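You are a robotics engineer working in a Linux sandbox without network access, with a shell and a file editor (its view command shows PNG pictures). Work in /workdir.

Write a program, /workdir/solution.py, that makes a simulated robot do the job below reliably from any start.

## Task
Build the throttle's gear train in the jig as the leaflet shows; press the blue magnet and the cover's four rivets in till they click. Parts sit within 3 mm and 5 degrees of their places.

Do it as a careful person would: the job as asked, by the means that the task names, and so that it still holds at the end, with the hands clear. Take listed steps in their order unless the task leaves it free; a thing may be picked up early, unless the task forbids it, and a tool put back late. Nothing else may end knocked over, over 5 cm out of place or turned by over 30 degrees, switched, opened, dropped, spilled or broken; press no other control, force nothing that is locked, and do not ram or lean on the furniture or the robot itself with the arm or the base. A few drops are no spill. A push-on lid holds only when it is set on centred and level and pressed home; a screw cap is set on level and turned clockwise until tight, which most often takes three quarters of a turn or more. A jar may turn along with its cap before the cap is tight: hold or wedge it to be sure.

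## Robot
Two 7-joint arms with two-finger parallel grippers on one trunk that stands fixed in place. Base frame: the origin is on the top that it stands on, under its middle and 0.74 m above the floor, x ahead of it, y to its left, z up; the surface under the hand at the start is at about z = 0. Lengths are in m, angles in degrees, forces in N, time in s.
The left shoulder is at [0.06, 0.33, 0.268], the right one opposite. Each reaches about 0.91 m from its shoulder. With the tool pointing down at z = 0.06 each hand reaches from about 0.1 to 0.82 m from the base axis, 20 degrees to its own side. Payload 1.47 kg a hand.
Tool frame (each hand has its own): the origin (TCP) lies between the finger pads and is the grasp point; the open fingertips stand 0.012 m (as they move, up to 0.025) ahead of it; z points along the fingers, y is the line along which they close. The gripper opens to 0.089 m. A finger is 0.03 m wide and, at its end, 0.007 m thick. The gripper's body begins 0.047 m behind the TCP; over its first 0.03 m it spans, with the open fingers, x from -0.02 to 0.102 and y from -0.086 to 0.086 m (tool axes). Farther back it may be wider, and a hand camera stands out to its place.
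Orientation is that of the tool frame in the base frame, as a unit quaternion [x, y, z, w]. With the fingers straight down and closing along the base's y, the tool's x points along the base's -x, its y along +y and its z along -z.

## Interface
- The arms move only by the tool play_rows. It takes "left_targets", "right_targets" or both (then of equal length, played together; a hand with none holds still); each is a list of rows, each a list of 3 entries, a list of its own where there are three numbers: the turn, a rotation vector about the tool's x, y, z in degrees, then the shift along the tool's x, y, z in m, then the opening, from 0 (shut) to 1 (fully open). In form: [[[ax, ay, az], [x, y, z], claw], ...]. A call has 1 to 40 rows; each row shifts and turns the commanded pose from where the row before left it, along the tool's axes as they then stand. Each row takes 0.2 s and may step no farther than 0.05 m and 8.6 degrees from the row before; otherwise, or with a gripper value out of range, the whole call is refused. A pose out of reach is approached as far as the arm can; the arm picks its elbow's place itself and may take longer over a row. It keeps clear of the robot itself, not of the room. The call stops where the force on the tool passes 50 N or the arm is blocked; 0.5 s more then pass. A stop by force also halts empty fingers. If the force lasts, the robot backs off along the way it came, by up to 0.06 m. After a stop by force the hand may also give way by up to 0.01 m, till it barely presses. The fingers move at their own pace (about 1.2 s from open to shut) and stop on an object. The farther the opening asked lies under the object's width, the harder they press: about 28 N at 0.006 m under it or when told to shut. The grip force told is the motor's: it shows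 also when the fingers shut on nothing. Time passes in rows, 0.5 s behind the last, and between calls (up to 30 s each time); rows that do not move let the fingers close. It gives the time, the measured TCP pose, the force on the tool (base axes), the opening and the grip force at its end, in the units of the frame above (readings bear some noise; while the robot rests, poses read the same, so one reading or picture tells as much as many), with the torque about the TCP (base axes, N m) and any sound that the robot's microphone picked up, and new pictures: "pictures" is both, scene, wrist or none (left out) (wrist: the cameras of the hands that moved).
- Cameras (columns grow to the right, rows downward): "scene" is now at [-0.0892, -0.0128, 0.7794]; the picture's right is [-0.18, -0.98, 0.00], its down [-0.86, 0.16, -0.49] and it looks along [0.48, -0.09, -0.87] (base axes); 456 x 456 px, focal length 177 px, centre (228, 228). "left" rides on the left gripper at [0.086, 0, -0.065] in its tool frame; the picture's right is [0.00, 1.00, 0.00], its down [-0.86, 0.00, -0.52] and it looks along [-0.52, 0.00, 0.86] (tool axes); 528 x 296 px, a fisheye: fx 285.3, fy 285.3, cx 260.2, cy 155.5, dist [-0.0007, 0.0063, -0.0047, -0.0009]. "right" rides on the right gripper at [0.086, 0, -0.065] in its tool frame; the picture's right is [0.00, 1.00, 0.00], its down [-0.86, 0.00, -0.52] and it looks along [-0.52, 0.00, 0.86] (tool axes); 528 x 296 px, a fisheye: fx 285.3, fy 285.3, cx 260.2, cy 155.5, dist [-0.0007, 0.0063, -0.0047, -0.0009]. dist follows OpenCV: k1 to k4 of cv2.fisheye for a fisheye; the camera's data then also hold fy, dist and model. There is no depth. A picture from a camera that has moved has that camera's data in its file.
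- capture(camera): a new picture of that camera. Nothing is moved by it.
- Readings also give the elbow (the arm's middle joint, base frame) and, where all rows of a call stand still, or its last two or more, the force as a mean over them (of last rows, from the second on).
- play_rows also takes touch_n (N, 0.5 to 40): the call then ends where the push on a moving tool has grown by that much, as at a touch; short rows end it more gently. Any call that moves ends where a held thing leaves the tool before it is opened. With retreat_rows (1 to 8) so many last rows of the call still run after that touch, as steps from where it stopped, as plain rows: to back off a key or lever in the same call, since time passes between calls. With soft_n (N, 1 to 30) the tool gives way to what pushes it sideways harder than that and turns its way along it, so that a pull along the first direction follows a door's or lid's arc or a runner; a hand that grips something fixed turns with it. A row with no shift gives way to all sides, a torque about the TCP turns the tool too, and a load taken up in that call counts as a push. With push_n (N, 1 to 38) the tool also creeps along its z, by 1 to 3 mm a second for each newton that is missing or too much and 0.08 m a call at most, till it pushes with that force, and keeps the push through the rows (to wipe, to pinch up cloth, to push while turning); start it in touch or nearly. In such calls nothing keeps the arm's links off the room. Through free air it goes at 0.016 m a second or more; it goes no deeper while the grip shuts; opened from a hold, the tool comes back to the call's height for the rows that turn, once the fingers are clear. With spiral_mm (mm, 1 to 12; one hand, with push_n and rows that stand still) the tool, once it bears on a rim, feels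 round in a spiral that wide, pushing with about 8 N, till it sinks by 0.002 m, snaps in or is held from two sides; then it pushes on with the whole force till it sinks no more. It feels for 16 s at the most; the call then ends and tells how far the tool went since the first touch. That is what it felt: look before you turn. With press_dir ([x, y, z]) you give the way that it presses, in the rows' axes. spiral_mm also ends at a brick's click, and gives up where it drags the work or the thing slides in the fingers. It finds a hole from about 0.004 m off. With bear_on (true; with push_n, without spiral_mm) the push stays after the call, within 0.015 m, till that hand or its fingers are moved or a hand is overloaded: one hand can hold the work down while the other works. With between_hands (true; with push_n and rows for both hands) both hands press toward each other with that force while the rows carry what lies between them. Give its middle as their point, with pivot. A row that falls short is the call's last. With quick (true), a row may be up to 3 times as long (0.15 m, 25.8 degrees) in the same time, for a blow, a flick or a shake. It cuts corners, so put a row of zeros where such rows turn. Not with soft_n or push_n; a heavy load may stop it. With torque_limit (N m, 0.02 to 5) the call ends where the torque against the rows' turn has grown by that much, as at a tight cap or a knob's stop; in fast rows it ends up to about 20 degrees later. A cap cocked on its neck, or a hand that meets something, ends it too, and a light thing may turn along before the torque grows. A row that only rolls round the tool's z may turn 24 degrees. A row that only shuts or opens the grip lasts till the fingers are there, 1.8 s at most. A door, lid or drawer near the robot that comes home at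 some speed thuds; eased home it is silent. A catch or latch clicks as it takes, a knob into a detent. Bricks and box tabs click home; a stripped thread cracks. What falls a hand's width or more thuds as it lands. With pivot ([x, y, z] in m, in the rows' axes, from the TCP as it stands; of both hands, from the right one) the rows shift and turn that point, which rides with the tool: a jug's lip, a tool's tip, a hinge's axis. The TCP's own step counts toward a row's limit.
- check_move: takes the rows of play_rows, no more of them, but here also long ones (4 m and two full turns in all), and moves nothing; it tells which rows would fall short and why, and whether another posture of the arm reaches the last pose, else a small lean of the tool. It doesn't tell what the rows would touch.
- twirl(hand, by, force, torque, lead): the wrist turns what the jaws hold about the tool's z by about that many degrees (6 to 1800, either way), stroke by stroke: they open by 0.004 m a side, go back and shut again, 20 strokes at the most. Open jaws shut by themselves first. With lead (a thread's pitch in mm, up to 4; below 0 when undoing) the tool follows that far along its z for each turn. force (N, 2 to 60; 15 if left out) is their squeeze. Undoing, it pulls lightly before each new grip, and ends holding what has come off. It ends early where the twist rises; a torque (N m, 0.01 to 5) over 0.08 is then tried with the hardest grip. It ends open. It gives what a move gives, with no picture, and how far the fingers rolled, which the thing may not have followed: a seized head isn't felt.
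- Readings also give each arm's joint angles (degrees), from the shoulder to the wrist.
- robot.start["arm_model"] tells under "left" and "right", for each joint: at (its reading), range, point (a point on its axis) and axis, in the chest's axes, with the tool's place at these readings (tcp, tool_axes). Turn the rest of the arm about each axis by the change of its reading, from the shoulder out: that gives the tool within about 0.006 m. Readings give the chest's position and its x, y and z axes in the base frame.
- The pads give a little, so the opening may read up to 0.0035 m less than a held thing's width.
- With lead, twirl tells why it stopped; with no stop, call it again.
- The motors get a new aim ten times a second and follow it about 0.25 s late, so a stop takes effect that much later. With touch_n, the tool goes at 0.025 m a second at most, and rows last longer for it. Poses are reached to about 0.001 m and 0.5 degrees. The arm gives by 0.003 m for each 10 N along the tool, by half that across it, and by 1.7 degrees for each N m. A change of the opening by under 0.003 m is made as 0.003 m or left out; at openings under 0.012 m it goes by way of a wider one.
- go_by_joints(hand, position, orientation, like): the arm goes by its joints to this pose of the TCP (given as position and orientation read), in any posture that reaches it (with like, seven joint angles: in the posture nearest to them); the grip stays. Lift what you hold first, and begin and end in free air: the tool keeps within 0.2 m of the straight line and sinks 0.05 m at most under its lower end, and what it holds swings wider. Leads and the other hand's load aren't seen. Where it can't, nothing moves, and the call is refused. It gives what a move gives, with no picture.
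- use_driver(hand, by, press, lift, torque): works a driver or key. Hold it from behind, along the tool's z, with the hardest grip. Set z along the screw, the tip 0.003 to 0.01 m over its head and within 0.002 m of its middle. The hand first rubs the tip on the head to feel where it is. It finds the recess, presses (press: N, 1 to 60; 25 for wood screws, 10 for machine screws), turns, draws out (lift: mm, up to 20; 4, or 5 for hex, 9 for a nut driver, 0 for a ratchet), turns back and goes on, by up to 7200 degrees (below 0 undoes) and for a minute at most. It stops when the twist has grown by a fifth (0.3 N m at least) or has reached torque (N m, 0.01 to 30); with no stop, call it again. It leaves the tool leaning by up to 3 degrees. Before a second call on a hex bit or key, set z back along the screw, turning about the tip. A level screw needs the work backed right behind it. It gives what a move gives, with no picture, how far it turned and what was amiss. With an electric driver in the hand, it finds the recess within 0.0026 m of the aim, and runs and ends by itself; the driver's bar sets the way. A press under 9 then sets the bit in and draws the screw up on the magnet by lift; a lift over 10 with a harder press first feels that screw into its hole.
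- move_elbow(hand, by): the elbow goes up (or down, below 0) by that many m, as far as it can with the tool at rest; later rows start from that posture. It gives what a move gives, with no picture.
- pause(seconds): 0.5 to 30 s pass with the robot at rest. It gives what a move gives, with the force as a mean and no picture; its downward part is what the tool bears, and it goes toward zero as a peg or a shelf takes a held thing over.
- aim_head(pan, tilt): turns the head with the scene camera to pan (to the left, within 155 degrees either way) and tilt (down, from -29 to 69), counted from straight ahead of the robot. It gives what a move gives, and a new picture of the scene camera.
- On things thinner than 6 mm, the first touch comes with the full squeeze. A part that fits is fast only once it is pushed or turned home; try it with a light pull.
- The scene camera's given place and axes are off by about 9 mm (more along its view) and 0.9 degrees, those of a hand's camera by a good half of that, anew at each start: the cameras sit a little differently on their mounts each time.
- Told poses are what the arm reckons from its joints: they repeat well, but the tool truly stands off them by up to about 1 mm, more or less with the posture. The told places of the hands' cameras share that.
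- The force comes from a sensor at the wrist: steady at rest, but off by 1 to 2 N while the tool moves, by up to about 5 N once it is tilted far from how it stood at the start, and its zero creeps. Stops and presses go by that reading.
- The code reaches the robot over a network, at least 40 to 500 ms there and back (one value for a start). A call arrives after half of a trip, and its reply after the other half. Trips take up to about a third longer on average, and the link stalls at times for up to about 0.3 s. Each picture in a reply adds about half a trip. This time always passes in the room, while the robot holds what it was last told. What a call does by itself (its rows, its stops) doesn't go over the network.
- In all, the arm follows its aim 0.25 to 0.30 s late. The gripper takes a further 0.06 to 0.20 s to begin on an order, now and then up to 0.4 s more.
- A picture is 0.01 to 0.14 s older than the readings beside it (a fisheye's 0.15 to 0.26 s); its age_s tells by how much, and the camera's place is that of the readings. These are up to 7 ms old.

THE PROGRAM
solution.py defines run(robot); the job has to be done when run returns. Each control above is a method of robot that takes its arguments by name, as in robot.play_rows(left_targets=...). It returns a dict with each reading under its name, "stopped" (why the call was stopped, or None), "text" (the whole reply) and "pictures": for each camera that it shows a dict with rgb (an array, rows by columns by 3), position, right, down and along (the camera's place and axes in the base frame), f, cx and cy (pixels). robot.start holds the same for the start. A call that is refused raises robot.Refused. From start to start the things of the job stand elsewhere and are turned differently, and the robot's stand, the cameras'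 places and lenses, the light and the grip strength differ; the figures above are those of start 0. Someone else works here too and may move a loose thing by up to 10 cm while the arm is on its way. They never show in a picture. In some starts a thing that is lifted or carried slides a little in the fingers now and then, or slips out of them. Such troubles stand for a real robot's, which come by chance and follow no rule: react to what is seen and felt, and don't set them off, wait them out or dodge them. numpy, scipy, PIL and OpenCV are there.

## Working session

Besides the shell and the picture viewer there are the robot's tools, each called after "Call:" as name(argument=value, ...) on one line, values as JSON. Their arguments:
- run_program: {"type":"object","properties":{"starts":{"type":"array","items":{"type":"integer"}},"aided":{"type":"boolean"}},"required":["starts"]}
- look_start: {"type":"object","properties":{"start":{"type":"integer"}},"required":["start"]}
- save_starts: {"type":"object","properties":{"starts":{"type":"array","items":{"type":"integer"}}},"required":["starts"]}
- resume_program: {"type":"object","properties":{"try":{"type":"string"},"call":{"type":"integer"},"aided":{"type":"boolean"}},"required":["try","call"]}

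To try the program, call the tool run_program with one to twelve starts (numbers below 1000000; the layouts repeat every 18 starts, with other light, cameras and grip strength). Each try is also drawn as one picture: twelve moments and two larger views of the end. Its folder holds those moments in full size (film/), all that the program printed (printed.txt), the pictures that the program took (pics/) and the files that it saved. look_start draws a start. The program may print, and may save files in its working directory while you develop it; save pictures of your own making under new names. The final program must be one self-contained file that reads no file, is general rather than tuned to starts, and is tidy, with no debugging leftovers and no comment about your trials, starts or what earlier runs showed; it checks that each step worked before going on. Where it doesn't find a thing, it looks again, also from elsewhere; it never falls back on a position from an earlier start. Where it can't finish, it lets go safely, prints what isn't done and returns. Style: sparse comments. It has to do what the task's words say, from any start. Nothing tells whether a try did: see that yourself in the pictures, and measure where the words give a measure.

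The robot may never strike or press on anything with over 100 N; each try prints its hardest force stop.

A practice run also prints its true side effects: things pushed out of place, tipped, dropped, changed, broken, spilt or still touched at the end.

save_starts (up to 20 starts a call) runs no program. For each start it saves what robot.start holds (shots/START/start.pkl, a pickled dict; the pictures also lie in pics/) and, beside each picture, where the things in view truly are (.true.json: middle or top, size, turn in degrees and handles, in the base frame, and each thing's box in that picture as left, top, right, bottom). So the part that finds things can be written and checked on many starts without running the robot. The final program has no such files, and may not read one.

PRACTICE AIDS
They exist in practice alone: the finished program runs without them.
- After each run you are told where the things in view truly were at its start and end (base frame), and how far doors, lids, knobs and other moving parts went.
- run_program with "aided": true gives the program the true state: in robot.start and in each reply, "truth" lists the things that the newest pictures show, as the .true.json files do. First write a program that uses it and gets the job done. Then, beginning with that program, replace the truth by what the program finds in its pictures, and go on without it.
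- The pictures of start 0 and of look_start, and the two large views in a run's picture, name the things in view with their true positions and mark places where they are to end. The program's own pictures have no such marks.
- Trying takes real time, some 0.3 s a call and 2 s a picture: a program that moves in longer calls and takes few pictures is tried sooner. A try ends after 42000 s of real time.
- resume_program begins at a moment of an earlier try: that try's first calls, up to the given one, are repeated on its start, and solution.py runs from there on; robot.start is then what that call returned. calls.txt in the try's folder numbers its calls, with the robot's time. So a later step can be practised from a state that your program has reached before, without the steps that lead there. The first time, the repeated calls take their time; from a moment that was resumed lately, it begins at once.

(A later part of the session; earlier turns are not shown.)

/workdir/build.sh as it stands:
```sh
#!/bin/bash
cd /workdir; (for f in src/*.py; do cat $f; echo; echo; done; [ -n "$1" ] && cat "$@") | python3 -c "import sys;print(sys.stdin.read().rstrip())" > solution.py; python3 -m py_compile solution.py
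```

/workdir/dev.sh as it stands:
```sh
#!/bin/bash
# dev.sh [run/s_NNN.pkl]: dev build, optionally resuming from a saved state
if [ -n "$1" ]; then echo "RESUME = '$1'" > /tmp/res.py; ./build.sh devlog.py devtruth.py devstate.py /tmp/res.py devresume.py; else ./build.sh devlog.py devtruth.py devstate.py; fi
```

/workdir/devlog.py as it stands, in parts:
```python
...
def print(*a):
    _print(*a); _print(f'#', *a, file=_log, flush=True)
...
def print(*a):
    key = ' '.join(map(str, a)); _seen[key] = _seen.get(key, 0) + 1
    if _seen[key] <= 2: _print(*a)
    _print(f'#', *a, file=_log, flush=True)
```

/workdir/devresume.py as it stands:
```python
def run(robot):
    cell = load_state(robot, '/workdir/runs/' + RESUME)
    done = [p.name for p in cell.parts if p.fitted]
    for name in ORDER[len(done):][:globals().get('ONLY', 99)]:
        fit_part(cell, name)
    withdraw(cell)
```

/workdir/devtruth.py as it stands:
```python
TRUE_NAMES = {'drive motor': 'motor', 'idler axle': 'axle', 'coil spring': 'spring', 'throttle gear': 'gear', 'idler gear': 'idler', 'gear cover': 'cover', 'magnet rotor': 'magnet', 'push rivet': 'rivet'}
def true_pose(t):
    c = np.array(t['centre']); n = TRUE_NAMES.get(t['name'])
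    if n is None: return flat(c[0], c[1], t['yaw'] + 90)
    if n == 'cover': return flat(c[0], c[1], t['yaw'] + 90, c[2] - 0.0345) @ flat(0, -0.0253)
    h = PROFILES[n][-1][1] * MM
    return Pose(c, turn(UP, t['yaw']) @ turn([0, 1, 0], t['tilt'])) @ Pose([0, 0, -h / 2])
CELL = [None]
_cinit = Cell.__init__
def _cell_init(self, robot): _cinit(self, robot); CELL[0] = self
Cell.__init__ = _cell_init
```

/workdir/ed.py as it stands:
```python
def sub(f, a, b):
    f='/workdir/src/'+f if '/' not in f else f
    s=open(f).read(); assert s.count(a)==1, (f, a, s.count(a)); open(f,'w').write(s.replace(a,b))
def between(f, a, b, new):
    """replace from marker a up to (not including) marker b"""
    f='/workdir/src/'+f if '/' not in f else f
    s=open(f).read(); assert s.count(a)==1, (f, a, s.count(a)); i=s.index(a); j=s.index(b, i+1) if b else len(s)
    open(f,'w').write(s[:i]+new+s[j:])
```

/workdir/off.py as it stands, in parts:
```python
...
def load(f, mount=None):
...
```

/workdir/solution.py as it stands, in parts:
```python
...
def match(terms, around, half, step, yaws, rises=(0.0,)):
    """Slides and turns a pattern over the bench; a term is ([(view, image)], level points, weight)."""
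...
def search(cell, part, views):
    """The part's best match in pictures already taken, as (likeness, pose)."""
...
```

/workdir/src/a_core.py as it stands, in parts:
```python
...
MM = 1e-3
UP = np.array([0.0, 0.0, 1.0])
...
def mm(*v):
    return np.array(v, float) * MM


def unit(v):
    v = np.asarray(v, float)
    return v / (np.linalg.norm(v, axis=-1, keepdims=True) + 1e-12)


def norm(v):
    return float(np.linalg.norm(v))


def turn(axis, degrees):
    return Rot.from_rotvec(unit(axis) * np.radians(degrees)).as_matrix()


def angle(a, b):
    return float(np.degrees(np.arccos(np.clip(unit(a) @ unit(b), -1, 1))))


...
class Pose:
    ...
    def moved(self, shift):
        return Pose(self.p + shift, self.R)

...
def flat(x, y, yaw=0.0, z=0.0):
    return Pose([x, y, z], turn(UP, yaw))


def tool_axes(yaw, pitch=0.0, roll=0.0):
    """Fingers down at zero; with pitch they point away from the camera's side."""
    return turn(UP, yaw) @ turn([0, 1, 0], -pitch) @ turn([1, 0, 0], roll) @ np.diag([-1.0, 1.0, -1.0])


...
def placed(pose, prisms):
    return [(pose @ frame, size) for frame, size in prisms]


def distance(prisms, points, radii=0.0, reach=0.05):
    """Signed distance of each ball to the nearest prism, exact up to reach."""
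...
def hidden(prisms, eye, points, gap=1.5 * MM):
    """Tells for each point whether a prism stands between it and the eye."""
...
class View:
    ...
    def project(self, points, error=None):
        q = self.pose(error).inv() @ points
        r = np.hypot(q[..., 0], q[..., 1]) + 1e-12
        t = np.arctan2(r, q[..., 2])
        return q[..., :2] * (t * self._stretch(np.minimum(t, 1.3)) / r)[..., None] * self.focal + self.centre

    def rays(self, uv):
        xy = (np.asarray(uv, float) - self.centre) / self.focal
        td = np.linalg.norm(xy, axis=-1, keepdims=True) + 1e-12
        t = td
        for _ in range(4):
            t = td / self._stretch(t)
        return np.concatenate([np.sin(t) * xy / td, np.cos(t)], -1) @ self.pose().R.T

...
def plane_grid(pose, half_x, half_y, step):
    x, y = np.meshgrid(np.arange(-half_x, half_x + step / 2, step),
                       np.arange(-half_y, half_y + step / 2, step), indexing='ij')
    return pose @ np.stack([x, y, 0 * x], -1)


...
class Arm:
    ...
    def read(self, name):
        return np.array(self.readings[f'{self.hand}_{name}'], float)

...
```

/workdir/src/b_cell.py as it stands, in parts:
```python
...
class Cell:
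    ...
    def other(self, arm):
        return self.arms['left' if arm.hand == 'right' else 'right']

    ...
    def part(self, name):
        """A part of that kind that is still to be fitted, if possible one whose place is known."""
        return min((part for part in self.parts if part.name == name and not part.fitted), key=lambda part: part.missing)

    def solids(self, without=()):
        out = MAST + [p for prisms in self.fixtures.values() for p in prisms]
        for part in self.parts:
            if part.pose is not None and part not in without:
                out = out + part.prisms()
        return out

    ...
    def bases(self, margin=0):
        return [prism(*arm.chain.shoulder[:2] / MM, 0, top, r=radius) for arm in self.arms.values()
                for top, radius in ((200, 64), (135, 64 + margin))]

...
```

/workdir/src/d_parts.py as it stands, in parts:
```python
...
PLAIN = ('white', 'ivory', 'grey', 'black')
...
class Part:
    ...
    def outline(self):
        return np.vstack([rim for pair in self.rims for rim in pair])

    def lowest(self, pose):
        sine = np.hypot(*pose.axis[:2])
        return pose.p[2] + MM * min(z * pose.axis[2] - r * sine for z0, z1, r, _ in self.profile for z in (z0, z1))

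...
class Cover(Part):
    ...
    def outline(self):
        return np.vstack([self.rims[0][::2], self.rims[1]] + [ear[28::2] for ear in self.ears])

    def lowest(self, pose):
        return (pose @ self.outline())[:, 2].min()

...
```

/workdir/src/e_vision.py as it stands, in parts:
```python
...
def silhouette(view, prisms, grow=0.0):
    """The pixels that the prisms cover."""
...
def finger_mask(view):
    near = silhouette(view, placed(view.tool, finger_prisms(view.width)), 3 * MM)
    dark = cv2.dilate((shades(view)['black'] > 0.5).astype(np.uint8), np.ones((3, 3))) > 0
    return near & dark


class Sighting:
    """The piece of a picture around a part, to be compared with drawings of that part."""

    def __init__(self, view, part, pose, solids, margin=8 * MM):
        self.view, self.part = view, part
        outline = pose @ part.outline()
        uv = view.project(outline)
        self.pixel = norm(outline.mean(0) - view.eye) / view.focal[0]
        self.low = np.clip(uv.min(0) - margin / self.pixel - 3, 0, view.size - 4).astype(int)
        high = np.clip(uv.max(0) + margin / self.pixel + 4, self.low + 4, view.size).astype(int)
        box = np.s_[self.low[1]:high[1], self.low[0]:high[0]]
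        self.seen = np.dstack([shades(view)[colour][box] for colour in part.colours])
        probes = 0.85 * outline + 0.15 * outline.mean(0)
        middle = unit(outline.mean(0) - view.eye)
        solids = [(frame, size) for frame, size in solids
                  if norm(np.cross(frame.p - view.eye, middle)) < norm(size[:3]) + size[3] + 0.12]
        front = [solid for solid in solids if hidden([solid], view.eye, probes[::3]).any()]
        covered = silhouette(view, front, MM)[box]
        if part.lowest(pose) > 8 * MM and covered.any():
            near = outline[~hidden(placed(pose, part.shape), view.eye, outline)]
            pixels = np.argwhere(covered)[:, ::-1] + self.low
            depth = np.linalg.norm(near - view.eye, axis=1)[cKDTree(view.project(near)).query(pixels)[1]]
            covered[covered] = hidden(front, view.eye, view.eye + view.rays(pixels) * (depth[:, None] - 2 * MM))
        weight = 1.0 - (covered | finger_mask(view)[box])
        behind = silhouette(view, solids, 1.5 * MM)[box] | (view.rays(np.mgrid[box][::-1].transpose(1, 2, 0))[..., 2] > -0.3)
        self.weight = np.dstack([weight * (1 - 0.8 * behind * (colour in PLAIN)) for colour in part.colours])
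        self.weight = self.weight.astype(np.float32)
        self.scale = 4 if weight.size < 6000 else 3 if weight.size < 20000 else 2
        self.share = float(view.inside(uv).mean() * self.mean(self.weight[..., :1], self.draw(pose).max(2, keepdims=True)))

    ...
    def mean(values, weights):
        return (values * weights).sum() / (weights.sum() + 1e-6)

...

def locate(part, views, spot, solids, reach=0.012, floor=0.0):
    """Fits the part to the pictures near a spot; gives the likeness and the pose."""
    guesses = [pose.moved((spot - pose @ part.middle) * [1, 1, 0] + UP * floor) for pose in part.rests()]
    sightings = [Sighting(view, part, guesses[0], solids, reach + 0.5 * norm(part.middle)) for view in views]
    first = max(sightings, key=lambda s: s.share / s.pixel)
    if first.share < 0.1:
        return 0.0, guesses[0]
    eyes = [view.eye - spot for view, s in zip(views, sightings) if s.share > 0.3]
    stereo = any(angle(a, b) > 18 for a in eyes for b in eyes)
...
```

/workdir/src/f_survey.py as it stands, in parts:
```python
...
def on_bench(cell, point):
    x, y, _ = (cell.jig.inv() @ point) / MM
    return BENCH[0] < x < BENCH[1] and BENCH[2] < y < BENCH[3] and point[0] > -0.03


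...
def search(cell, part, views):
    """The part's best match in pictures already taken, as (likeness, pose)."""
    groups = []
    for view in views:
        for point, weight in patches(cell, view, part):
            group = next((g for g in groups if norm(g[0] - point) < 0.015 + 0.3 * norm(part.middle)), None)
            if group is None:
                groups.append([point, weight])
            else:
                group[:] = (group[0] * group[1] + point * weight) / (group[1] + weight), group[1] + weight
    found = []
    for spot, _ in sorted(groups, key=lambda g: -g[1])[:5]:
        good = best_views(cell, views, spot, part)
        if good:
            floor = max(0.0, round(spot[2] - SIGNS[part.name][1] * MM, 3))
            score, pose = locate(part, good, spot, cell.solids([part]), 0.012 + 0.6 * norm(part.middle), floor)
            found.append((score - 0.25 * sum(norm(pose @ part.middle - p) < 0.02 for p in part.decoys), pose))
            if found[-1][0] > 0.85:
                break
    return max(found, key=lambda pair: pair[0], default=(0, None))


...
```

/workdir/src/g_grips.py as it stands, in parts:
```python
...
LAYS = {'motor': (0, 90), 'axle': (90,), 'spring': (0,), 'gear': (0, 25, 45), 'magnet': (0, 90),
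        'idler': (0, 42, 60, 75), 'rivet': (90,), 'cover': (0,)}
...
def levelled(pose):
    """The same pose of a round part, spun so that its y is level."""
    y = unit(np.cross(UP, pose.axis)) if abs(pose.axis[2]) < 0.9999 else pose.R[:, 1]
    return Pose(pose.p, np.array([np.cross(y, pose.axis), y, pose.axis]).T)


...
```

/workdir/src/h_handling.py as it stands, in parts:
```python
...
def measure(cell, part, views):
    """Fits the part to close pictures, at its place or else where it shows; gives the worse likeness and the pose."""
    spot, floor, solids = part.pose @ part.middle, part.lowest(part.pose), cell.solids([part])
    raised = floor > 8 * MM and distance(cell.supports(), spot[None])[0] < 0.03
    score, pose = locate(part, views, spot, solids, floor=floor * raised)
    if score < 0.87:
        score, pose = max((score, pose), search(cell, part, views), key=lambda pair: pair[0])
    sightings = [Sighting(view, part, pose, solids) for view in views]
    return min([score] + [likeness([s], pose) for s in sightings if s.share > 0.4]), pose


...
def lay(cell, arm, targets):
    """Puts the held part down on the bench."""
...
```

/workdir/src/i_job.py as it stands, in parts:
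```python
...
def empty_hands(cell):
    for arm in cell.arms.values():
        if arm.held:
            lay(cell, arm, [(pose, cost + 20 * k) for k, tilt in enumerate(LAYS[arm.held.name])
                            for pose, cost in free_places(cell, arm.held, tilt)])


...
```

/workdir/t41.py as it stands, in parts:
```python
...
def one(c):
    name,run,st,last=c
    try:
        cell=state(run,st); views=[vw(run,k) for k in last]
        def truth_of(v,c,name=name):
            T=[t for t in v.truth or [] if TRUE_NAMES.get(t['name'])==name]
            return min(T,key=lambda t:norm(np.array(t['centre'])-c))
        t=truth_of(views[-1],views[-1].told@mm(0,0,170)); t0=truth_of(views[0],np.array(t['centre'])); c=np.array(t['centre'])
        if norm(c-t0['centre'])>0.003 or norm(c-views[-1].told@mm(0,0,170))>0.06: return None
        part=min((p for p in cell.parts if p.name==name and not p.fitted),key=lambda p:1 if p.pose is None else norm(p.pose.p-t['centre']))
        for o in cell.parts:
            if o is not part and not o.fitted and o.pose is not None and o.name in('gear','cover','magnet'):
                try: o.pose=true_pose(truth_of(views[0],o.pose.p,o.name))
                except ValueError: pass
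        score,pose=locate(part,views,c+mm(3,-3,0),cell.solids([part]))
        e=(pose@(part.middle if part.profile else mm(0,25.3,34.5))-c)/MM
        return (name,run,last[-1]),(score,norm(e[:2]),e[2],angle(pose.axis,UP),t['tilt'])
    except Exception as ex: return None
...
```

View /workdir/v/m.png

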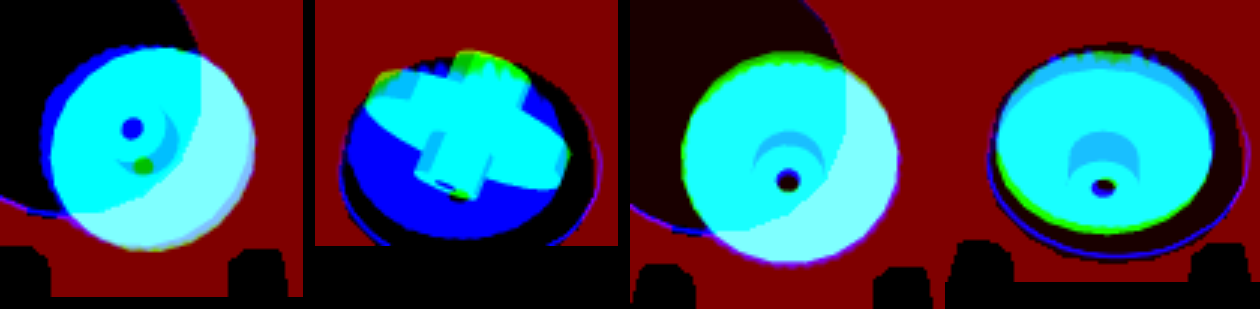

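```bash
cd /workdir && grep -n "Sighting(\|locate(" src/*.py && python3 - <<'E'
from ed import *
import re
sub('e_vision.py',"def __init__(self, view, part, pose, solids, margin=8 * MM):","def __init__(self, cell, view, part, pose, margin=8 * MM):")
between('e_vision.py',"        probes = 0.85","        self.weight = np.dstack",'''        probes, middle = 0.85 * outline + 0.15 * outline.mean(0), unit(outline.mean(0) - view.eye)

        def nearby(solids):
            return [(frame, size) for frame, size in solids
                    if norm(np.cross(frame.p - view.eye, middle)) < norm(size[:3]) + size[3] + 0.12]

        front = [solid for solid in nearby(cell.solids([part])) if hidden([solid], view.eye, probes[::3]).any()]
        covered = silhouette(view, front, MM)[box]
        if covered.any():
            near = outline[~hidden(placed(pose, part.shape), view.eye, outline)]
            pixels = np.argwhere(covered)[:, ::-1] + self.low
            depth = np.linalg.norm(near - view.eye, axis=1)[cKDTree(view.project(near)).query(pixels)[1]]
            grown = [(frame, size + mm(0, 0, 1, 1)) for frame, size in front]
            covered[covered] = hidden(grown, view.eye, view.eye + view.rays(pixels) * (depth[:, None] - 3 * MM))
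        weight = 1.0 - (covered | finger_mask(view)[box])
        coloured = [other for other in cell.parts if not set(other.colours) & set(PLAIN)]
        behind = silhouette(view, nearby(cell.solids([part] + coloured)), 1.5 * MM)[box]
        behind |= view.rays(np.mgrid[box][::-1].transpose(1, 2, 0))[..., 2] > -0.3
''')
for f in ('e_vision.py','f_survey.py','h_handling.py'):
    s=open('src/'+f).read()
    s=re.sub(r'Sighting\(view, part, ([^\n]*?), (cell\.solids\((\[part\])?\)|solids)([,)])', r'Sighting(cell, view, part, \1\4', s)
    open('src/'+f,'w').write(s)
sub('e_vision.py',"def locate(part, views, spot, solids, reach","def locate(cell, part, views, spot, reach")
sub('f_survey.py',"locate(part, good, spot, cell.solids([part]), 0.012","locate(cell, part, good, spot, 0.012")
sub('h_handling.py',"spot, floor, solids = part.pose @ part.middle, part.lowest(part.pose), cell.solids([part])","spot, floor = part.pose @ part.middle, part.lowest(part.pose)")
sub('h_handling.py',"locate(part, views, spot, solids, floor","locate(cell, part, views, spot, floor")
sub('/workdir/t41.py',"locate(part,views,c+mm(3,-3,0),cell.solids([part]))","locate(cell,part,views,c+mm(3,-3,0))")
E
grep -n "Sighting(\|locate(" src/*.py; export OMP_NUM_THREADS=1 OPENBLAS_NUM_THREADS=1; time python3 t41.py /tmp/r1.pkl idler gear magnet spring motor rivet | grep -v 030_start44; python3 - <<'E'
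import pickle,numpy as np
a,b=[pickle.load(open(f'/tmp/r{i}.pkl','rb')) for i in (0,1)]
for k in a:
    if k in b and (abs(a[k][0]-b[k][0])>0.015 or abs(a[k][1]-b[k][1])>0.4 or abs(a[k][3]-b[k][3])>2): print(k,np.round(a[k],2),np.round(b[k],2))
E
```

```text
src/e_vision.py:169:def locate(part, views, spot, solids, reach=0.012, floor=0.0):
src/e_vision.py:172:    sightings = [Sighting(view, part, guesses[0], solids, reach + 0.5 * norm(part.middle)) for view in views]
src/e_vision.py:185:    sightings = [Sighting(view, part, rests[0], solids) for view in views]
src/f_survey.py:82:            score, pose = locate(part, good, spot, cell.solids([part]), 0.012 + 0.6 * norm(part.middle), floor)
src/f_survey.py:104:            sighting = Sighting(view, part, part.pose, cell.solids([part]), reach + 3 * MM)
src/h_handling.py:22:    score, pose = locate(part, views, spot, solids, floor=floor * raised)
src/h_handling.py:25:    sightings = [Sighting(view, part, pose, solids) for view in views]
src/h_handling.py:73:    sightings = [Sighting(view, part, view.tool @ grasp, cell.solids(), 0.016)]
src/h_handling.py:93:    sighting, rough = Sighting(view, part, part.pose, cell.solids([part]), 0.012), part.pose
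src/h_handling.py:174:    sightings = [Sighting(view, part, believed, cell.solids(), 0.018)]
src/h_handling.py:292:    sighting = Sighting(view, part, part.pose, cell.solids([part]), 0.014)
src/e_vision.py:174:def locate(cell, part, views, spot, reach=0.012, floor=0.0):
src/e_vision.py:177:    sightings = [Sighting(cell, view, part, guesses[0], reach + 0.5 * norm(part.middle)) for view in views]
src/e_vision.py:190:    sightings = [Sighting(cell, view, part, rests[0]) for view in views]
src/f_survey.py:82:            score, pose = locate(cell, part, good, spot, 0.012 + 0.6 * norm(part.middle), floor)
src/f_survey.py:104:            sighting = Sighting(cell, view, part, part.pose, reach + 3 * MM)
src/h_handling.py:22:    score, pose = locate(cell, part, views, spot, floor=floor * raised)
src/h_handling.py:25:    sightings = [Sighting(cell, view, part, pose) for view in views]
src/h_handling.py:73:    sightings = [Sighting(cell, view, part, view.tool @ grasp, 0.016)]
src/h_handling.py:93:    sighting, rough = Sighting(cell, view, part, part.pose, 0.012), part.pose
src/h_handling.py:174:    sightings = [Sighting(cell, view, part, believed, 0.018)]
src/h_handling.py:292:    sighting = Sighting(cell, view, part, part.pose, 0.014)
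275
('spring', '031_start24', 155) [  0.     4.24 -78.     0.     0.  ]
('spring', '032_start32', 139) [0.93 1.11 3.23 0.   0.  ]
('idler', '036_start49', 166) [ 0.98  4.65 -5.35 42.    0.  ] [ 0.98  1.4  -0.37  0.    0.  ]
('spring', '032_start32', 139) [0.93 1.12 3.24 2.71 0.  ] [0.93 1.11 3.23 0.   0.  ]
('motor', '032_start35', 87) [  0.74   6.96  24.85 163.11  90.  ] [ 0.8  1.6 -0.5 90.  90. ]
real	1m38.343s
user	3m13.021s
sys	0m1.487s
```

```bash
cd /workdir && python3 - <<'E'
from ed import *
between('g_grips.py','def free_places',None,'''def free_spots(cell, part, count):
    """Spots of the bench with room for the part, with costs that favour much room and the middle."""
    spots = plane_grid(flat(0.33, 0, 0, 0.005), 0.18, 0.45, 0.03).reshape(-1, 3)
    spots = spots[[on_bench(cell, spot) for spot in spots]]
    room = np.minimum(*[distance(cell.solids([part]) + cell.bases(), spots + UP * z, reach=0.2) for z in (0, 0.06)])
    room -= np.linalg.norm(part.outline() - part.middle, axis=1).max()
    costs = 3 * np.maximum(0, 1 - room / 0.07) ** 2 + 100 * (room < 0.012) + (spots[:, 1] / 0.3) ** 2
    costs += (np.maximum(0, 0.22 - spots[:, 0]) / 0.08) ** 2
    out = []
    while len(out) < count and costs.min() < 100:
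        out.append((spots[costs.argmin()], costs.min()))
        costs = costs + 100 * (np.linalg.norm(spots - out[-1][0], axis=1) < 0.07)
    return out


def on_spot(part, R, spot):
    pose = Pose(R=R)
    return pose.moved((spot - pose @ part.middle) * [1, 1, 0] - UP * part.lowest(pose))


def free_places(cell, part, tilt):
    turns = [levelled(Pose(R=turn(UP, yaw) @ turn([0, 1, 0], tilt))).R for yaw in range(0, 360, 30)]
    return [(on_spot(part, R, spot), cost) for spot, cost in free_spots(cell, part, 7) for R in turns]
''')
between('i_job.py','def empty_hands','def fit_part','''def empty_hands(cell):
    """Puts what is held down on a free spot, as near to a handy tilt as the grip allows."""
    for arm in cell.arms.values():
        part = arm.held
        if part:
            turns = [tool_axes(yaw, pitch) @ part.grasp.R for yaw in range(0, 360, 45) for pitch in range(-75, 76, 15)]
            costs = [min(5 * k + abs(angle(R[:, 2], UP) - tilt) / 2 for k, tilt in enumerate(LAYS[part.name]))
                     for R in turns]
            lay(cell, arm, [(on_spot(part, R, spot).moved(UP * rise), cost + more + 800 * rise)
                            for spot, cost in free_spots(cell, part, 4)
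                            for R, more in zip(turns, costs) for rise in (0, 0.009)])


''')
E
grep -n "^# STATE" runs/036_start49/log.txt | head -5; ./dev.sh
```

```text
59:# STATE 56 motor
104:# STATE 88 axle
147:# STATE 117 spring
190:# STATE 146 gear
```

```bash
cd /workdir && cat > final.py <<'E'
# builds the clean solution.py from src
import glob, re, ast, sys
out=[]
for f in sorted(glob.glob('/workdir/src/*.py')):
    lines=[l for l in open(f).read().strip().split('\n') if not re.match(r'\s*(note\(|save_state\(|cell\.look\(arm\); note\()',l)]
    out.append('\n'.join(lines))
s='\n\n\n'.join(out)+'\n'
open('/workdir/solution.py','w').write(s)
tree=ast.parse(s)
for w in ('note','versus','slid','truth','CELL','save_state'):
    assert not re.search(r'\b'+w+r'\b\s*[(\[]',s), w
for i,l in enumerate(s.split('\n'),1):
    if len(l)>120: print('long',i,len(l),l.strip()[:60])
names=[n.name for n in ast.walk(tree) if isinstance(n,(ast.FunctionDef,ast.ClassDef))]+[t.id for n in tree.body if isinstance(n,ast.Assign) for x in n.targets for t in ast.walk(x) if isinstance(t,ast.Name)]
for n in names:
    if len(re.findall(r'\b'+n+r'\b',s))<2 and not n.startswith('__') and n!='run': print('unused',n)
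for fn in ast.walk(tree):
    if isinstance(fn,ast.FunctionDef):
        st={n.id for n in ast.walk(fn) if isinstance(n,ast.Name) and isinstance(n.ctx,ast.Store)}|{a.arg for a in fn.args.args}
        ld={n.id for n in ast.walk(fn) if isinstance(n,ast.Name) and isinstance(n.ctx,ast.Load)}
        for n in st-ld-{'_','self'}: print('unused local',fn.name,n)
print(len(s.split('\n')),'lines')
E
python3 final.py; ./dev.sh
```

```text
long 519 121 return min((part for part in self.parts if part.name == name
long 760 124 levels = [plane_grid(around.moved(UP * (points[0, 2] + rise)
long 944 122 HOLDER = [prism(40, 312.6, 0, 20, 25, 50), prism(40, 312.6, 
long 945 123 RACK = [prism(-80, -202, 0, 20, 20, 78), prism(-80, -202, 0,
long 1038 122 self.ears = [np.vstack([circle(f * x, y, z, 8.2, 14) for f i
long 1148 123 self.share = float(view.inside(uv).mean() * self.mean(self.w
long 1175 122 near = cv2.dilate((drawn.max(2) > 0.1).astype(np.uint8), np.
long 1286 121 for ys, weight in ((np.arange(-200, 201, 10), 1), ([-205, -1
long 1413 124 cell.parts = [Cover()] + [Part(name) for name in ['gear', 'i
long 1560 124 cost = 0.6 * n + 3 * max(0, 1 - gap / (5 * MM)) ** 2 + 4 * (
long 1595 121 costs = [option[2] + 8 * tool.R[2, 1] ** 2 + (tool.R[2, 0] <
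long 1747 122 room = cell.tool_room(arm, [start.moved(shift) for shift in 
long 1951 126 options.append((cost, Pose(touch - edge * behind * MM - midd
long 2001 125 if cell.clicks > clicks or push[2] > (44 if part.name in SNA
unused local patches stats
unused local usual pose
unused local faces eye
unused local faces up
2173 lines
```

Call:
run_program(starts=[49,62,69,71,54,57], aided=true)

```text
start 49: the program ran to its end; ended at 881 s after 511 calls; force stops 0; side effects: none; picture: runs/037_start49/film.png
truly, at the start (base frame, m): drive motor middle [0.467, 0.273, 0.032], turned 16.0 degrees; idler axle middle [0.4, 0.345, 0.029], turned -90.0 degrees; coil spring middle [0.206, 0.163, 0.006], turned -76.0 degrees; throttle gear middle [0.301, 0.267, 0.008], turned -63.0 degrees; idler gear middle [0.312, 0.252, 0.02], turned 122.0 degrees; gear cover middle [0.448, -0.122, 0.035], turned 20.0 degrees; magnet rotor middle [0.165, -0.053, 0.007], turned -86.0 degrees; push rivet middle [0.277, 0.046, 0.007], turned -128.0 degrees; push rivet middle [0.259, -0.383, 0.007], turned -31.0 degrees; push rivet middle [0.387, -0.297, 0.007], turned 11.0 degrees; push rivet middle [0.501, -0.248, 0.007], turned 110.0 degrees; gear train leaflet middle [0.662, 0.115, 0.133], turned -86.0 degrees
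truly, at the end (base frame, m): gear cover middle [0.36, 0.022, 0.113], turned -90.0 degrees; push rivet middle [0.403, 0.059, 0.102], turned 31.0 degrees; push rivet middle [0.308, -0.003, 0.102], turned -164.0 degrees; push rivet middle [0.412, -0.003, 0.102], turned -30.0 degrees; push rivet middle [0.317, 0.059, 0.102], turned -162.0 degrees
The gear train is built; the magnet and all four rivets clicked.

start 62: the program ran to its end; ended at 964 s after 459 calls; force stops 1, the hardest at 50 N; side effects: none; picture: runs/037_start62/film.png
truly, at the start (base frame, m): drive motor middle [0.252, 0.206, 0.032], turned 175.0 degrees; idler axle middle [0.3, 0.395, 0.029], turned -90.0 degrees; coil spring middle [0.387, 0.26, 0.006], turned 99.0 degrees; throttle gear middle [0.169, 0.272, 0.008], turned 138.0 degrees; idler gear middle [0.141, 0.146, 0.014], turned -136.0 degrees; gear cover middle [0.278, -0.255, 0.035], turned 75.0 degrees; magnet rotor middle [0.417, 0.196, 0.007], turned 120.0 degrees; push rivet middle [0.25, -0.078, 0.007], turned -111.0 degrees; push rivet middle [0.404, -0.194, 0.007], turned 105.0 degrees; push rivet middle [0.25, -0.142, 0.007], turned -76.0 degrees; push rivet middle [0.38, -0.09, 0.007], turned -42.0 degrees; gear train leaflet middle [0.56, 0.03, 0.133], turned -85.0 degrees
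truly, at the end (base frame, m): gear cover middle [0.26, 0.073, 0.113], turned -90.0 degrees; push rivet middle [0.312, 0.047, 0.102], turned -33.0 degrees; push rivet middle [0.217, 0.109, 0.102], turned -135.0 degrees; push rivet middle [0.303, 0.109, 0.102], turned -29.0 degrees; push rivet middle [0.208, 0.047, 0.102], turned -135.0 degrees
idler: the arm did not get there
The gear train is built; the magnet and all four rivets clicked.

start 69: the program ran to its end; ended at 977 s after 477 calls; force stops 0; side effects: none; picture: runs/037_start69/film.png
truly, at the start (base frame, m): drive motor middle [0.302, 0.261, 0.032], turned -78.0 degrees; idler axle middle [0.4, 0.445, 0.029], turned -90.0 degrees; coil spring middle [0.273, 0.133, 0.006], turned 162.0 degrees; throttle gear middle [0.475, 0.37, 0.008], turned -9.0 degrees; idler gear middle [0.507, 0.199, 0.014], turned -57.0 degrees; gear cover middle [0.448, -0.201, 0.035], turned 58.0 degrees; magnet rotor middle [0.265, 0.076, 0.007], turned 35.0 degrees; push rivet middle [0.452, -0.051, 0.007], turned 104.0 degrees; push rivet middle [0.188, -0.023, 0.007], turned 66.0 degrees; push rivet middle [0.236, 0.231, 0.007], turned -25.0 degrees; push rivet middle [0.181, 0.185, 0.007], turned -54.0 degrees
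truly, at the end (base frame, m): gear cover middle [0.36, 0.123, 0.113], turned -90.0 degrees; push rivet middle [0.308, 0.097, 0.102], turned -164.0 degrees; push rivet middle [0.317, 0.159, 0.102], turned 177.0 degrees; push rivet middle [0.412, 0.097, 0.102], turned -45.0 degrees
The gear train is built; the magnet and all four rivets clicked.

start 71: the program ran to its end; ended at 1079 s after 554 calls; force stops 0; side effects: none; picture: runs/037_start71/film.png
truly, at the start (base frame, m): drive motor middle [0.143, 0.185, 0.032], turned 35.0 degrees; idler axle middle [0.3, 0.445, 0.029], turned -90.0 degrees; coil spring middle [0.106, -0.025, 0.006], turned -157.0 degrees; throttle gear middle [0.167, 0.404, 0.008], turned -85.0 degrees; idler gear middle [0.348, 0.381, 0.014], turned -111.0 degrees; gear cover middle [0.409, -0.176, 0.035], turned -44.0 degrees; magnet rotor middle [0.086, 0.057, 0.007], turned -34.0 degrees; push rivet middle [0.072, 0.162, 0.007], turned -12.0 degrees; push rivet middle [0.278, -0.172, 0.007], turned 18.0 degrees; push rivet middle [0.137, 0.028, 0.007], turned 58.0 degrees; push rivet middle [0.333, -0.041, 0.007], turned 173.0 degrees; gear train leaflet middle [0.544, 0.152, 0.133], turned -87.0 degrees
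truly, at the end (base frame, m): gear cover middle [0.26, 0.122, 0.113], turned -90.0 degrees; push rivet middle [0.208, 0.097, 0.102], turned -162.0 degrees; push rivet middle [0.312, 0.097, 0.102], turned 20.0 degrees; push rivet middle [0.303, 0.159, 0.102], turned 1.0 degrees
The gear train is built; the magnet and all four rivets clicked.

start 54: the program ran to its end; ended at 1067 s after 578 calls; force stops 0; side effects: none; picture: runs/037_start54/film.png
truly, at the start (base frame, m): drive motor middle [0.489, -0.106, 0.032], turned -82.0 degrees; idler axle middle [0.4, 0.295, 0.029], turned -90.0 degrees; coil spring middle [0.324, 0.11, 0.006], turned -151.0 degrees; throttle gear middle [0.245, 0.247, 0.008], turned 172.0 degrees; idler gear middle [0.444, 0.235, 0.014], turned 157.0 degrees; gear cover middle [0.434, -0.424, 0.035], turned 62.0 degrees; magnet rotor middle [0.273, 0.084, 0.007], turned 11.0 degrees; push rivet middle [0.182, 0.087, 0.007], turned 28.0 degrees; push rivet middle [0.456, 0.09, 0.007], turned 145.0 degrees; push rivet middle [0.336, -0.191, 0.007], turned -77.0 degrees; push rivet middle [0.461, -0.224, 0.007], turned -100.0 degrees; gear train leaflet middle [0.657, -0.057, 0.133], turned -86.0 degrees
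truly, at the end (base frame, m): gear cover middle [0.36, -0.027, 0.113], turned -90.0 degrees; push rivet middle [0.412, -0.053, 0.102], turned 45.0 degrees; push rivet middle [0.308, -0.053, 0.102], turned 138.0 degrees; push rivet middle [0.403, 0.009, 0.102], turned 23.0 degrees; push rivet middle [0.317, 0.009, 0.102], turned 173.0 degrees
idler: the idler is not between the fingers
cover: the cover is not between the fingers
cover: the cover is not between the fingers
The gear train is built; the magnet and all four rivets clicked.

start 57: the program ran to its end; ended at 822 s after 475 calls; force stops 0; side effects: none; picture: runs/037_start57/film.png
truly, at the start (base frame, m): drive motor middle [0.431, 0.276, 0.032], turned 83.0 degrees; idler axle middle [0.35, 0.395, 0.029], turned -90.0 degrees; coil spring middle [0.157, 0.23, 0.006], turned -123.0 degrees; throttle gear middle [0.403, 0.496, 0.008], turned 136.0 degrees; idler gear middle [0.296, 0.227, 0.014], turned 8.0 degrees; gear cover middle [0.349, -0.274, 0.035], turned 1.0 degrees; magnet rotor middle [0.24, -0.02, 0.007], turned 71.0 degrees; push rivet middle [0.442, 0.059, 0.007], turned 145.0 degrees; push rivet middle [0.388, -0.039, 0.007], turned -20.0 degrees; push rivet middle [0.459, 0.0, 0.007], turned 53.0 degrees; push rivet middle [0.176, -0.034, 0.007], turned -1.0 degrees; gear train leaflet middle [0.607, 0.072, 0.133], turned -89.0 degrees
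truly, at the end (base frame, m): gear cover middle [0.31, 0.073, 0.113], turned -90.0 degrees; push rivet middle [0.267, 0.109, 0.102], turned -150.0 degrees; push rivet middle [0.353, 0.109, 0.102], turned -6.0 degrees; push rivet middle [0.258, 0.047, 0.102], turned -174.0 degrees; push rivet middle [0.362, 0.047, 0.102], turned -31.0 degrees
The gear train is built; the magnet and all four rivets clicked.
```

```bash
cd /workdir && python3 sm.py 037 | cut -c1-170
```

```text
== 037_start49
21 # level left 0.2 True
47 # level right -0.3 True
107 # held v_107_insert axle 0.16 0.01 [0.  0.  6.9] 0.72 TRUE [ 0.1  0.7 -0.4] tilt 0/0
158 # relay idler left (14, 0) 0.6 48 [0.48 0.18 0.  ] 0
302 # relay rivet right (6, 6) 14.6 48 [ 0.47 -0.13  0.01] 90
322 # held v_322_lay rivet 0.98 0.73 [-0.   0.   1.8] 0.77 TRUE [ 2.7 -0.1 -0.3] tilt 89/90
366 # relay rivet left (14, 6) 6.7 48 [ 0.47 -0.13  0.01] 90
420 # relay rivet right (14, 8) 10.3 48 [ 0.47 -0.11  0.01] 90
509 # The gear train is built; the magnet and all four rivets clicked.
   end 511
== 037_start54
24 # level left -0.1 True
47 # level right -0.8 True
138 # in TRUE [ 1.5  0.3 -2.8] tilt 0/0
161 # aslant [45.  0.  0.]
217 # inspect idler 0.96 err [0.5 1.1 4.4] tilt 140/42 yaw 177/157.0
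217 # relay idler right (14, 5) 18.9 48 [0.26 0.15 0.01] 60
222 # hover idler 0.98 0.65 [ 0.52 -1.24 -0.  ] err [ 1.  -0.2  4.4] tilt 140/42 yaw 176/157.0 True
226 # gripped v_226_see_gripped idler 0.83 0.22 [-0.5  0.  -1.1] TRUE [-4.   0.3  1.9] tilt 41/140
231 # held v_231_lay idler 0.07 0.16 [ -4.6   0.  -16. ] 0.35 TRUE [-3.5 -0.7  2.1] tilt 121/60
244 # relay idler left (14, 7) 16.2 48 [0.26 0.14 0.02] 75
275 # gripped v_275_see_gripped idler 0.75 0.08 [-6.2 -0.   5.6] TRUE [0.1 0.7 0.8] tilt 41/42
276 # idler: the idler is not between the fingers
283 # inspect idler 0.99 at [294.8 190.2  13.5] tilt 180
283 # relay idler left (14, 7) 17.0 48 [0.26 0.14 0.02] 75
287 # hover idler 1.0 0.79 [ 0.55 -0.51  0.  ] at [295.4 189.6  13.5] tilt 180 True
343 # cover: the cover is not between the fingers
     (x2)
376 # held v_376_insert cover 0.98 0.5 [1.5 0.  5.5] 0.65 TRUE [1.5 0.  5. ] tilt 1/0
394 # relay rivet right (14, 6) 7.0 48 [0.26 0.15 0.01] 90
446 # relay rivet right (14, 6) 6.8 48 [0.26 0.15 0.01] 90
575 # The gear train is built; the magnet and all four rivets clicked.
   end 577
== 037_start57
22 # level left -0.3 True
45 # level right -0.6 True
275 # relay rivet left (14, 6) 6.6 48 [ 0.41 -0.13  0.01] 90
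325 # relay rivet left (14, 6) 7.1 48 [ 0.41 -0.1   0.01] 90
415 # relay rivet right (14, 4) 5.7 48 [ 0.41 -0.08  0.01] 90
429 # held v_429_lay rivet 0.95 0.71 [-2.4  0.   4.1] 0.97 TRUE [ 0.3 -1.1  0.2] tilt 90/90
471 # The gear train is built; the magnet and all four rivets clicked.
   end 474
== 037_start62
22 # level left -0.3 True
45 # level right 0.2 True
151 # hover gear 0.92 1.0 [-3.3   1.76  0.  ] err [-3.7  1.9 -0. ] tilt 0/0 yaw -1/138.0 False
155 # gripped v_155_see_gripped gear 0.72 0.91 [-17.4   0.   17.4] TRUE [ 0.3 -0.7 -0.3] tilt 0/0
159 # held v_159_insert gear 0.71 0.92 [-2.7  0.  -2.7] 0.13 TRUE [ 0.1 -0.3 -0.7] tilt 0/0
217 # idler: the arm did not get there
290 # relay rivet left (14, 6) 6.7 48 [ 0.32 -0.16  0.01] 90
394 # held v_394_insert rivet 0.55 0.71 [-1.8  0.  -1. ] 0.25 TRUE [-2.4  0.2  0.3] tilt 0/0
455 # The gear train is built; the magnet and all four rivets clicked.
   end 458
== 037_start69
22 # level left -0.1 True
45 # level right -0.0 True
281 # relay rivet left (14, 8) 7.6 48 [ 0.47 -0.16  0.01] 90
333 # relay rivet left (14, 5) 6.5 48 [ 0.47 -0.16  0.01] 90
424 # relay rivet right (14, 8) 7.8 48 [ 0.47 -0.02  0.01] 90
474 # The gear train is built; the magnet and all four rivets clicked.
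   end 477
== 037_start71
25 # level left -1.2 True
50 # level right 0.6 True
74 # relay motor left (29, 2) 3.2 48 [0.39 0.03 0.  ] 0
138 # held v_138_insert axle 0.83 0.1 [-0.  -0.  -2.6] 0.73 TRUE [-1.3  0.2 -0.4] tilt 1/0
165 # aslant [45.  0.  0.]
195 # gripped v_195_see_gripped gear 0.93 0.9 [-2.7 -0.   1.5] TRUE [-2.7 -0.4  1.6] tilt 0/0
234 # held v_234_insert magnet 0.84 0.64 [-1.3  0.   2.3] 0.95 TRUE [0.5 0.3 0.1] tilt 0/0
288 # inspect cover 0.97 err [ 2.9 -0.1 -0.5] tilt 0/0 yaw 45/-44.0
299 # held v_299_insert cover 0.98 0.36 [-0.  -0.  -3.8] 0.8 TRUE [ 0.1  0.2 -2.3] tilt 0/0
318 # relay rivet left (14, 4) 6.0 48 [ 0.29 -0.1   0.01] 90
371 # inspect rivet 0.96 err [ 2.9  0.7 -0. ] tilt 90/90 yaw -122/58.0
371 # relay rivet left (14, 7) 8.1 48 [ 0.47 -0.14  0.01] 90
431 # relay rivet right (14, 7) 6.3 48 [ 0.49 -0.14  0.01] 90
468 # held v_468_insert rivet 0.87 0.7 [-0.3 -0.  -0.5] 0.26 TRUE [ 1.3  0.2 -2.4] tilt 1/0
473 # in TRUE [ 1.3  0.3 -2.7] tilt 0/1
491 # relay rivet left (6, 6) 15.9 48 [ 0.49 -0.14  0.01] 90
501 # gripped v_501_see_gripped rivet 0.98 0.12 [ 3.7 -0.   0. ] TRUE [-1.1 -0.5  0.1] tilt 90/90
506 # held v_506_lay rivet 0.81 0.12 [-0.  -0.  -1.5] 0.67 TRUE [-3.4 -1.3  2.8] tilt 91/90
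514 # inspect rivet 0.97 err [0.9 0.2 1.8] tilt 83/90 yaw -148/120.0
517 # hover rivet 0.96 1.0 [ 0.1  -0.18  0.  ] err [ 1.  -0.   1.8] tilt 83/90 yaw -149/120.0 True
521 # gripped v_521_see_gripped rivet 0.96 0.67 [-0.6  0.  -0.1] TRUE [-1.5 -1.6  1.6] tilt 90/83
530 # held v_530_insert rivet 0.79 0.68 [-0.7  0.  -0.2] 0.39 TRUE [-1.3  0.5 -0.7] tilt 7/0
534 # in TRUE [-1.5  0.5 -0.6] tilt 7/0
549 # The gear train is built; the magnet and all four rivets clicked.
   end 551
```

```bash
cd /workdir && sed -n '/^20[89] /,/^22[2-3] /p' runs/037_start62/log.txt | cut -c1-330; echo; sed -n '/^33[3-9] /,/^36[0-3] /p' runs/037_start54/log.txt | grep -v "look<look" | cut -c1-200 | head -50
```

```text
208 t441.8 c46 r393 l swing_to<follow<travel<look_at   p [140.6, 132.9, 93.0] F [0.3, 0.1, 0.1] w 0.0 g 22.4 J[ 32 -42  45 167  28  59 138] 
209 t441.8 c46 r394 l look<look<look_at<inspect   p [140.6, 132.9, 93.0] F [0.3, 0.1, 0.1] w 0.0 g None  taken
210 t447.1 c46 r398 l swing_to<follow<travel<look_at   p [147.6, 133.4, 92.8] F [0.2, 0.2, -0.3] w 0.0 g 21.9 J[ 27 -42  43 168  32  60 -20] 
211 t447.1 c46 r399 l look<look<look_at<inspect   p [147.6, 133.4, 92.8] F [0.2, 0.2, -0.3] w 0.0 g None  taken
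# inspect idler 0.99 err [-0.7 -0.2 -0.5] tilt 0/0 yaw -1/-136.0
# plan right (14, 0) 3.2 [ 0.   0.  44.1] 26 [0. 0. 1.]
212 t452.0 c48 r403 r grip<take<fetch<fit_part 1  p [195.0, -563.9, 348.4] F [-0.3, 0.0, -0.4] w 26.0 g 0.1  
213 t454.2 c48 r404 l swing_to<follow<park<travel   p [321.6, 279.3, 222.3] F [0.3, 0.0, 0.0] w 0.0 g 22.7 J[-17 -41  22 150  16  74 -10] 
214 t457.0 c48 r406 l swing_to<follow<park<travel   p [195.5, 563.0, 347.1] F [0.4, 0.2, -0.3] w 0.0 g 22.8 J[-58 -41  -1 132  -1  89   1] 
215 t460.5 c49 r409 r swing_to<follow<travel<take   p [360.2, -329.7, 348.2] F [-0.4, 0.0, -0.2] w 26.0 g 0.0 J[ -1 -34   1 128   0  86  60] 
216 t462.1 c49 r410 r swing_to<follow<travel<take   p [388.8, -84.0, 232.0] F [-0.6, 0.3, -0.2] w 26.0 g 0.1 J[ 15  -9  26 125  -7  67  61] 
217 t463.8 c49 r411 r swing_to<follow<travel<take   p [236.5, 99.9, 140.5] F [-0.1, 0.3, -0.5] w 26.0 g 0.0 J[ 30  10  40 123 -14  54  62] stopped (right hand): the force on the tool passed its limit at 50 N (the readings are from after the stop); the commanded pose is now the measured one
# idler: the arm did not get there
218 t466.9 c49 r413 r line<lift<recover<fit_part 10 {'touch_n': 10} p [236.4, 100.6, 185.8] F [-0.3, 0.4, -0.4] w 26.0 g 0.1  
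# STATE 218 idler
219 t472.5 c52 r419 r swing_to<follow<travel<look_at   p [438.6, -314.3, 279.5] F [0.1, 0.6, -0.4] w 26.0 g 0.0 J[-13 -18  19 126  -5  74  30] 
220 t475.3 c52 r421 r swing_to<follow<travel<look_at   p [196.6, -563.4, 348.2] F [-0.1, 0.1, -0.1] w 26.0 g 0.1 J[-56 -40  -2 132  -2  89   2] 
221 t477.7 c52 r422 r swing_to<follow<travel<look_at   p [462.9, -266.7, 257.5] F [-0.1, 0.5, -0.4] w 26.0 g 0.0 J[-12   1  23 110  -4  86 -64] 
222 t480.4 c52 r424 r swing_to<follow<travel<look_at   p [175.3, 166.5, 138.7] F [-0.2, 1.0, -0.6] w 26.0 g 0.1 J[  34   41   46   89   -6   83 -130] 

333 t668.7 c266 r806 l swing_to<follow<park<travel   p [195.5, 563.7, 347.9] F [-0.1, -0.1, -0.3] w 19.2 g 0.1 J[-58 -40  -1 132  -1  89   1] 
334 t671.3 c266 r808 r swing_to<follow<travel<look_at   p [433.7, -495.4, 135.0] F [0.0, 0.2, 1.5] w 19.2 g 0.2 J[-35   4   2 128  20  61  46] 
# inspect cover 0.96 err [ 0.6  0.3 -0.5] tilt 0/0 yaw 152/62.0
# plan right (19, 0) 0.5 [ 0.  26.  79.2] 31 [0. 0. 1.]
336 t674.5 c267 r811 r grip<take<fetch<fit_part 1  p [433.6, -494.1, 135.0] F [-0.3, 0.2, 1.5] w 31.2 g 0.0  
337 t676.5 c267 r812 r swing_to<follow<travel<take   p [434.0, -424.4, 124.4] F [-0.2, 0.2, 1.3] w 31.2 g 0.1 J[-16  -7   1 143   0  44 103] 
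# hover cover 0.98 0.92 [ 0.59 -0.39 -0.  ] err [ 1.1 -0.1 -0.5] tilt 0/0 yaw 152/62.0 True
339 t677.8 c267 r814 r line<settle<take<fetch 1  p [434.4, -425.0, 113.9] F [-0.2, 0.1, 1.7] w 31.2 g 0.1  
340 t680.2 c267 r815 r line<take<fetch<fit_part 9 {'touch_n': 6} p [434.6, -424.9, 78.6] F [-0.1, 0.2, 1.5] w 31.2 g 0.1  
341 t681.7 c267 r816 r grip<take<fetch<fit_part 1  p [434.6, -424.9, 78.8] F [-0.1, 0.0, 1.6] w 20.0 g 23.2  
# gripped v_342_see_gripped cover 0.98 0.73 [-0.2  0.   0. ] TRUE [-0.1 -0.1 -0.6] tilt 0/0
343 t683.8 c268 r819 r line<lift<take<fetch 9 {'touch_n': 10} p [434.5, -424.7, 107.8] F [-0.5, 0.0, 1.7] w 11.2 g 0.1  stopped in row 6 (right hand): the held thing left the tool; the commanded pose 
# cover: the cover is not between the fingers
344 t685.1 c268 r820 r grip<recover<fit_part<run 1  p [434.5, -424.7, 107.8] F [-0.4, 0.0, 1.6] w 23.2 g 0.1  
# STATE 344 cover
345 t686.8 c268 r821 r swing_to<follow<travel<look_at   p [434.0, -383.9, 280.0] F [-0.3, 0.0, 1.1] w 23.2 g 0.1 J[  8 -18   2 130 -31  75 109] 
347 t688.8 c268 r823 r swing_to<follow<travel<look_at   p [435.1, -386.0, 149.5] F [-0.1, 0.2, 1.2] w 23.2 g 0.0 J[  6  -8   1 142 -38  56 122] 
349 t692.2 c269 r826 r swing_to<follow<travel<look_at   p [475.3, -449.0, 147.7] F [-0.6, -0.3, 1.4] w 23.2 g 0.1 J[-15   5  -2 123   2  60  12] 
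# inspect cover 0.96 err [ 1.4 -0.5 -0.5] tilt 0/0 yaw 153/62.0
# plan right (34, 0) 1.5 [ 0.  26.  78.6] 46 [0. 0. 1.]
351 t694.7 c270 r829 r grip<take<fetch<fit_part 1  p [475.3, -449.2, 147.8] F [-0.5, -0.2, 1.5] w 46.1 g 0.0  
352 t696.0 c270 r830 r swing_to<follow<travel<take   p [436.1, -424.6, 123.5] F [-0.4, 0.3, 1.3] w 46.1 g 0.0 J[-14  -7   0 143   0  43  13] 
# hover cover 0.96 0.97 [-0.78  0.25  0.  ] err [ 0.6 -0.2 -0.5] tilt 0/0 yaw 153/62.0 True
354 t697.1 c270 r832 r line<settle<take<fetch 1  p [434.8, -424.8, 113.6] F [-0.6, -0.5, 1.9] w 46.1 g 0.0  
355 t699.5 c270 r833 r line<take<fetch<fit_part 9 {'touch_n': 6} p [435.3, -425.0, 77.6] F [-0.2, 0.0, 1.6] w 46.1 g 0.1  
356 t701.0 c270 r834 r grip<take<fetch<fit_part 1  p [435.5, -424.8, 78.5] F [-0.5, 0.1, 2.8] w 36.0 g 25.4  
# gripped v_357_see_gripped cover 0.97 0.81 [ 0.8 -0.   0. ] TRUE [-0.5  0.2 -0.5] tilt 0/0
358 t703.7 c270 r838 r line<lift<take<fetch 9 {'touch_n': 10} p [435.4, -424.9, 119.4] F [-0.3, 0.3, 1.1] w 26.0 g 0.1  stopped in row 9 (right hand): the held thing left the tool; the commanded pose 
# cover: the cover is not between the fingers
359 t704.9 c270 r838 r grip<recover<fit_part<run 1  p [435.2, -425.0, 119.8] F [-0.1, 0.0, 1.3] w 37.9 g 0.1  
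# STATE 359 cover
360 t706.9 c270 r840 r swing_to<follow<travel<look_at   p [394.5, -424.6, 280.1] F [-0.2, -0.4, 1.3] w 37.9 g 0.0 J[-19 -49  -2 159  14  42 -28] 
```

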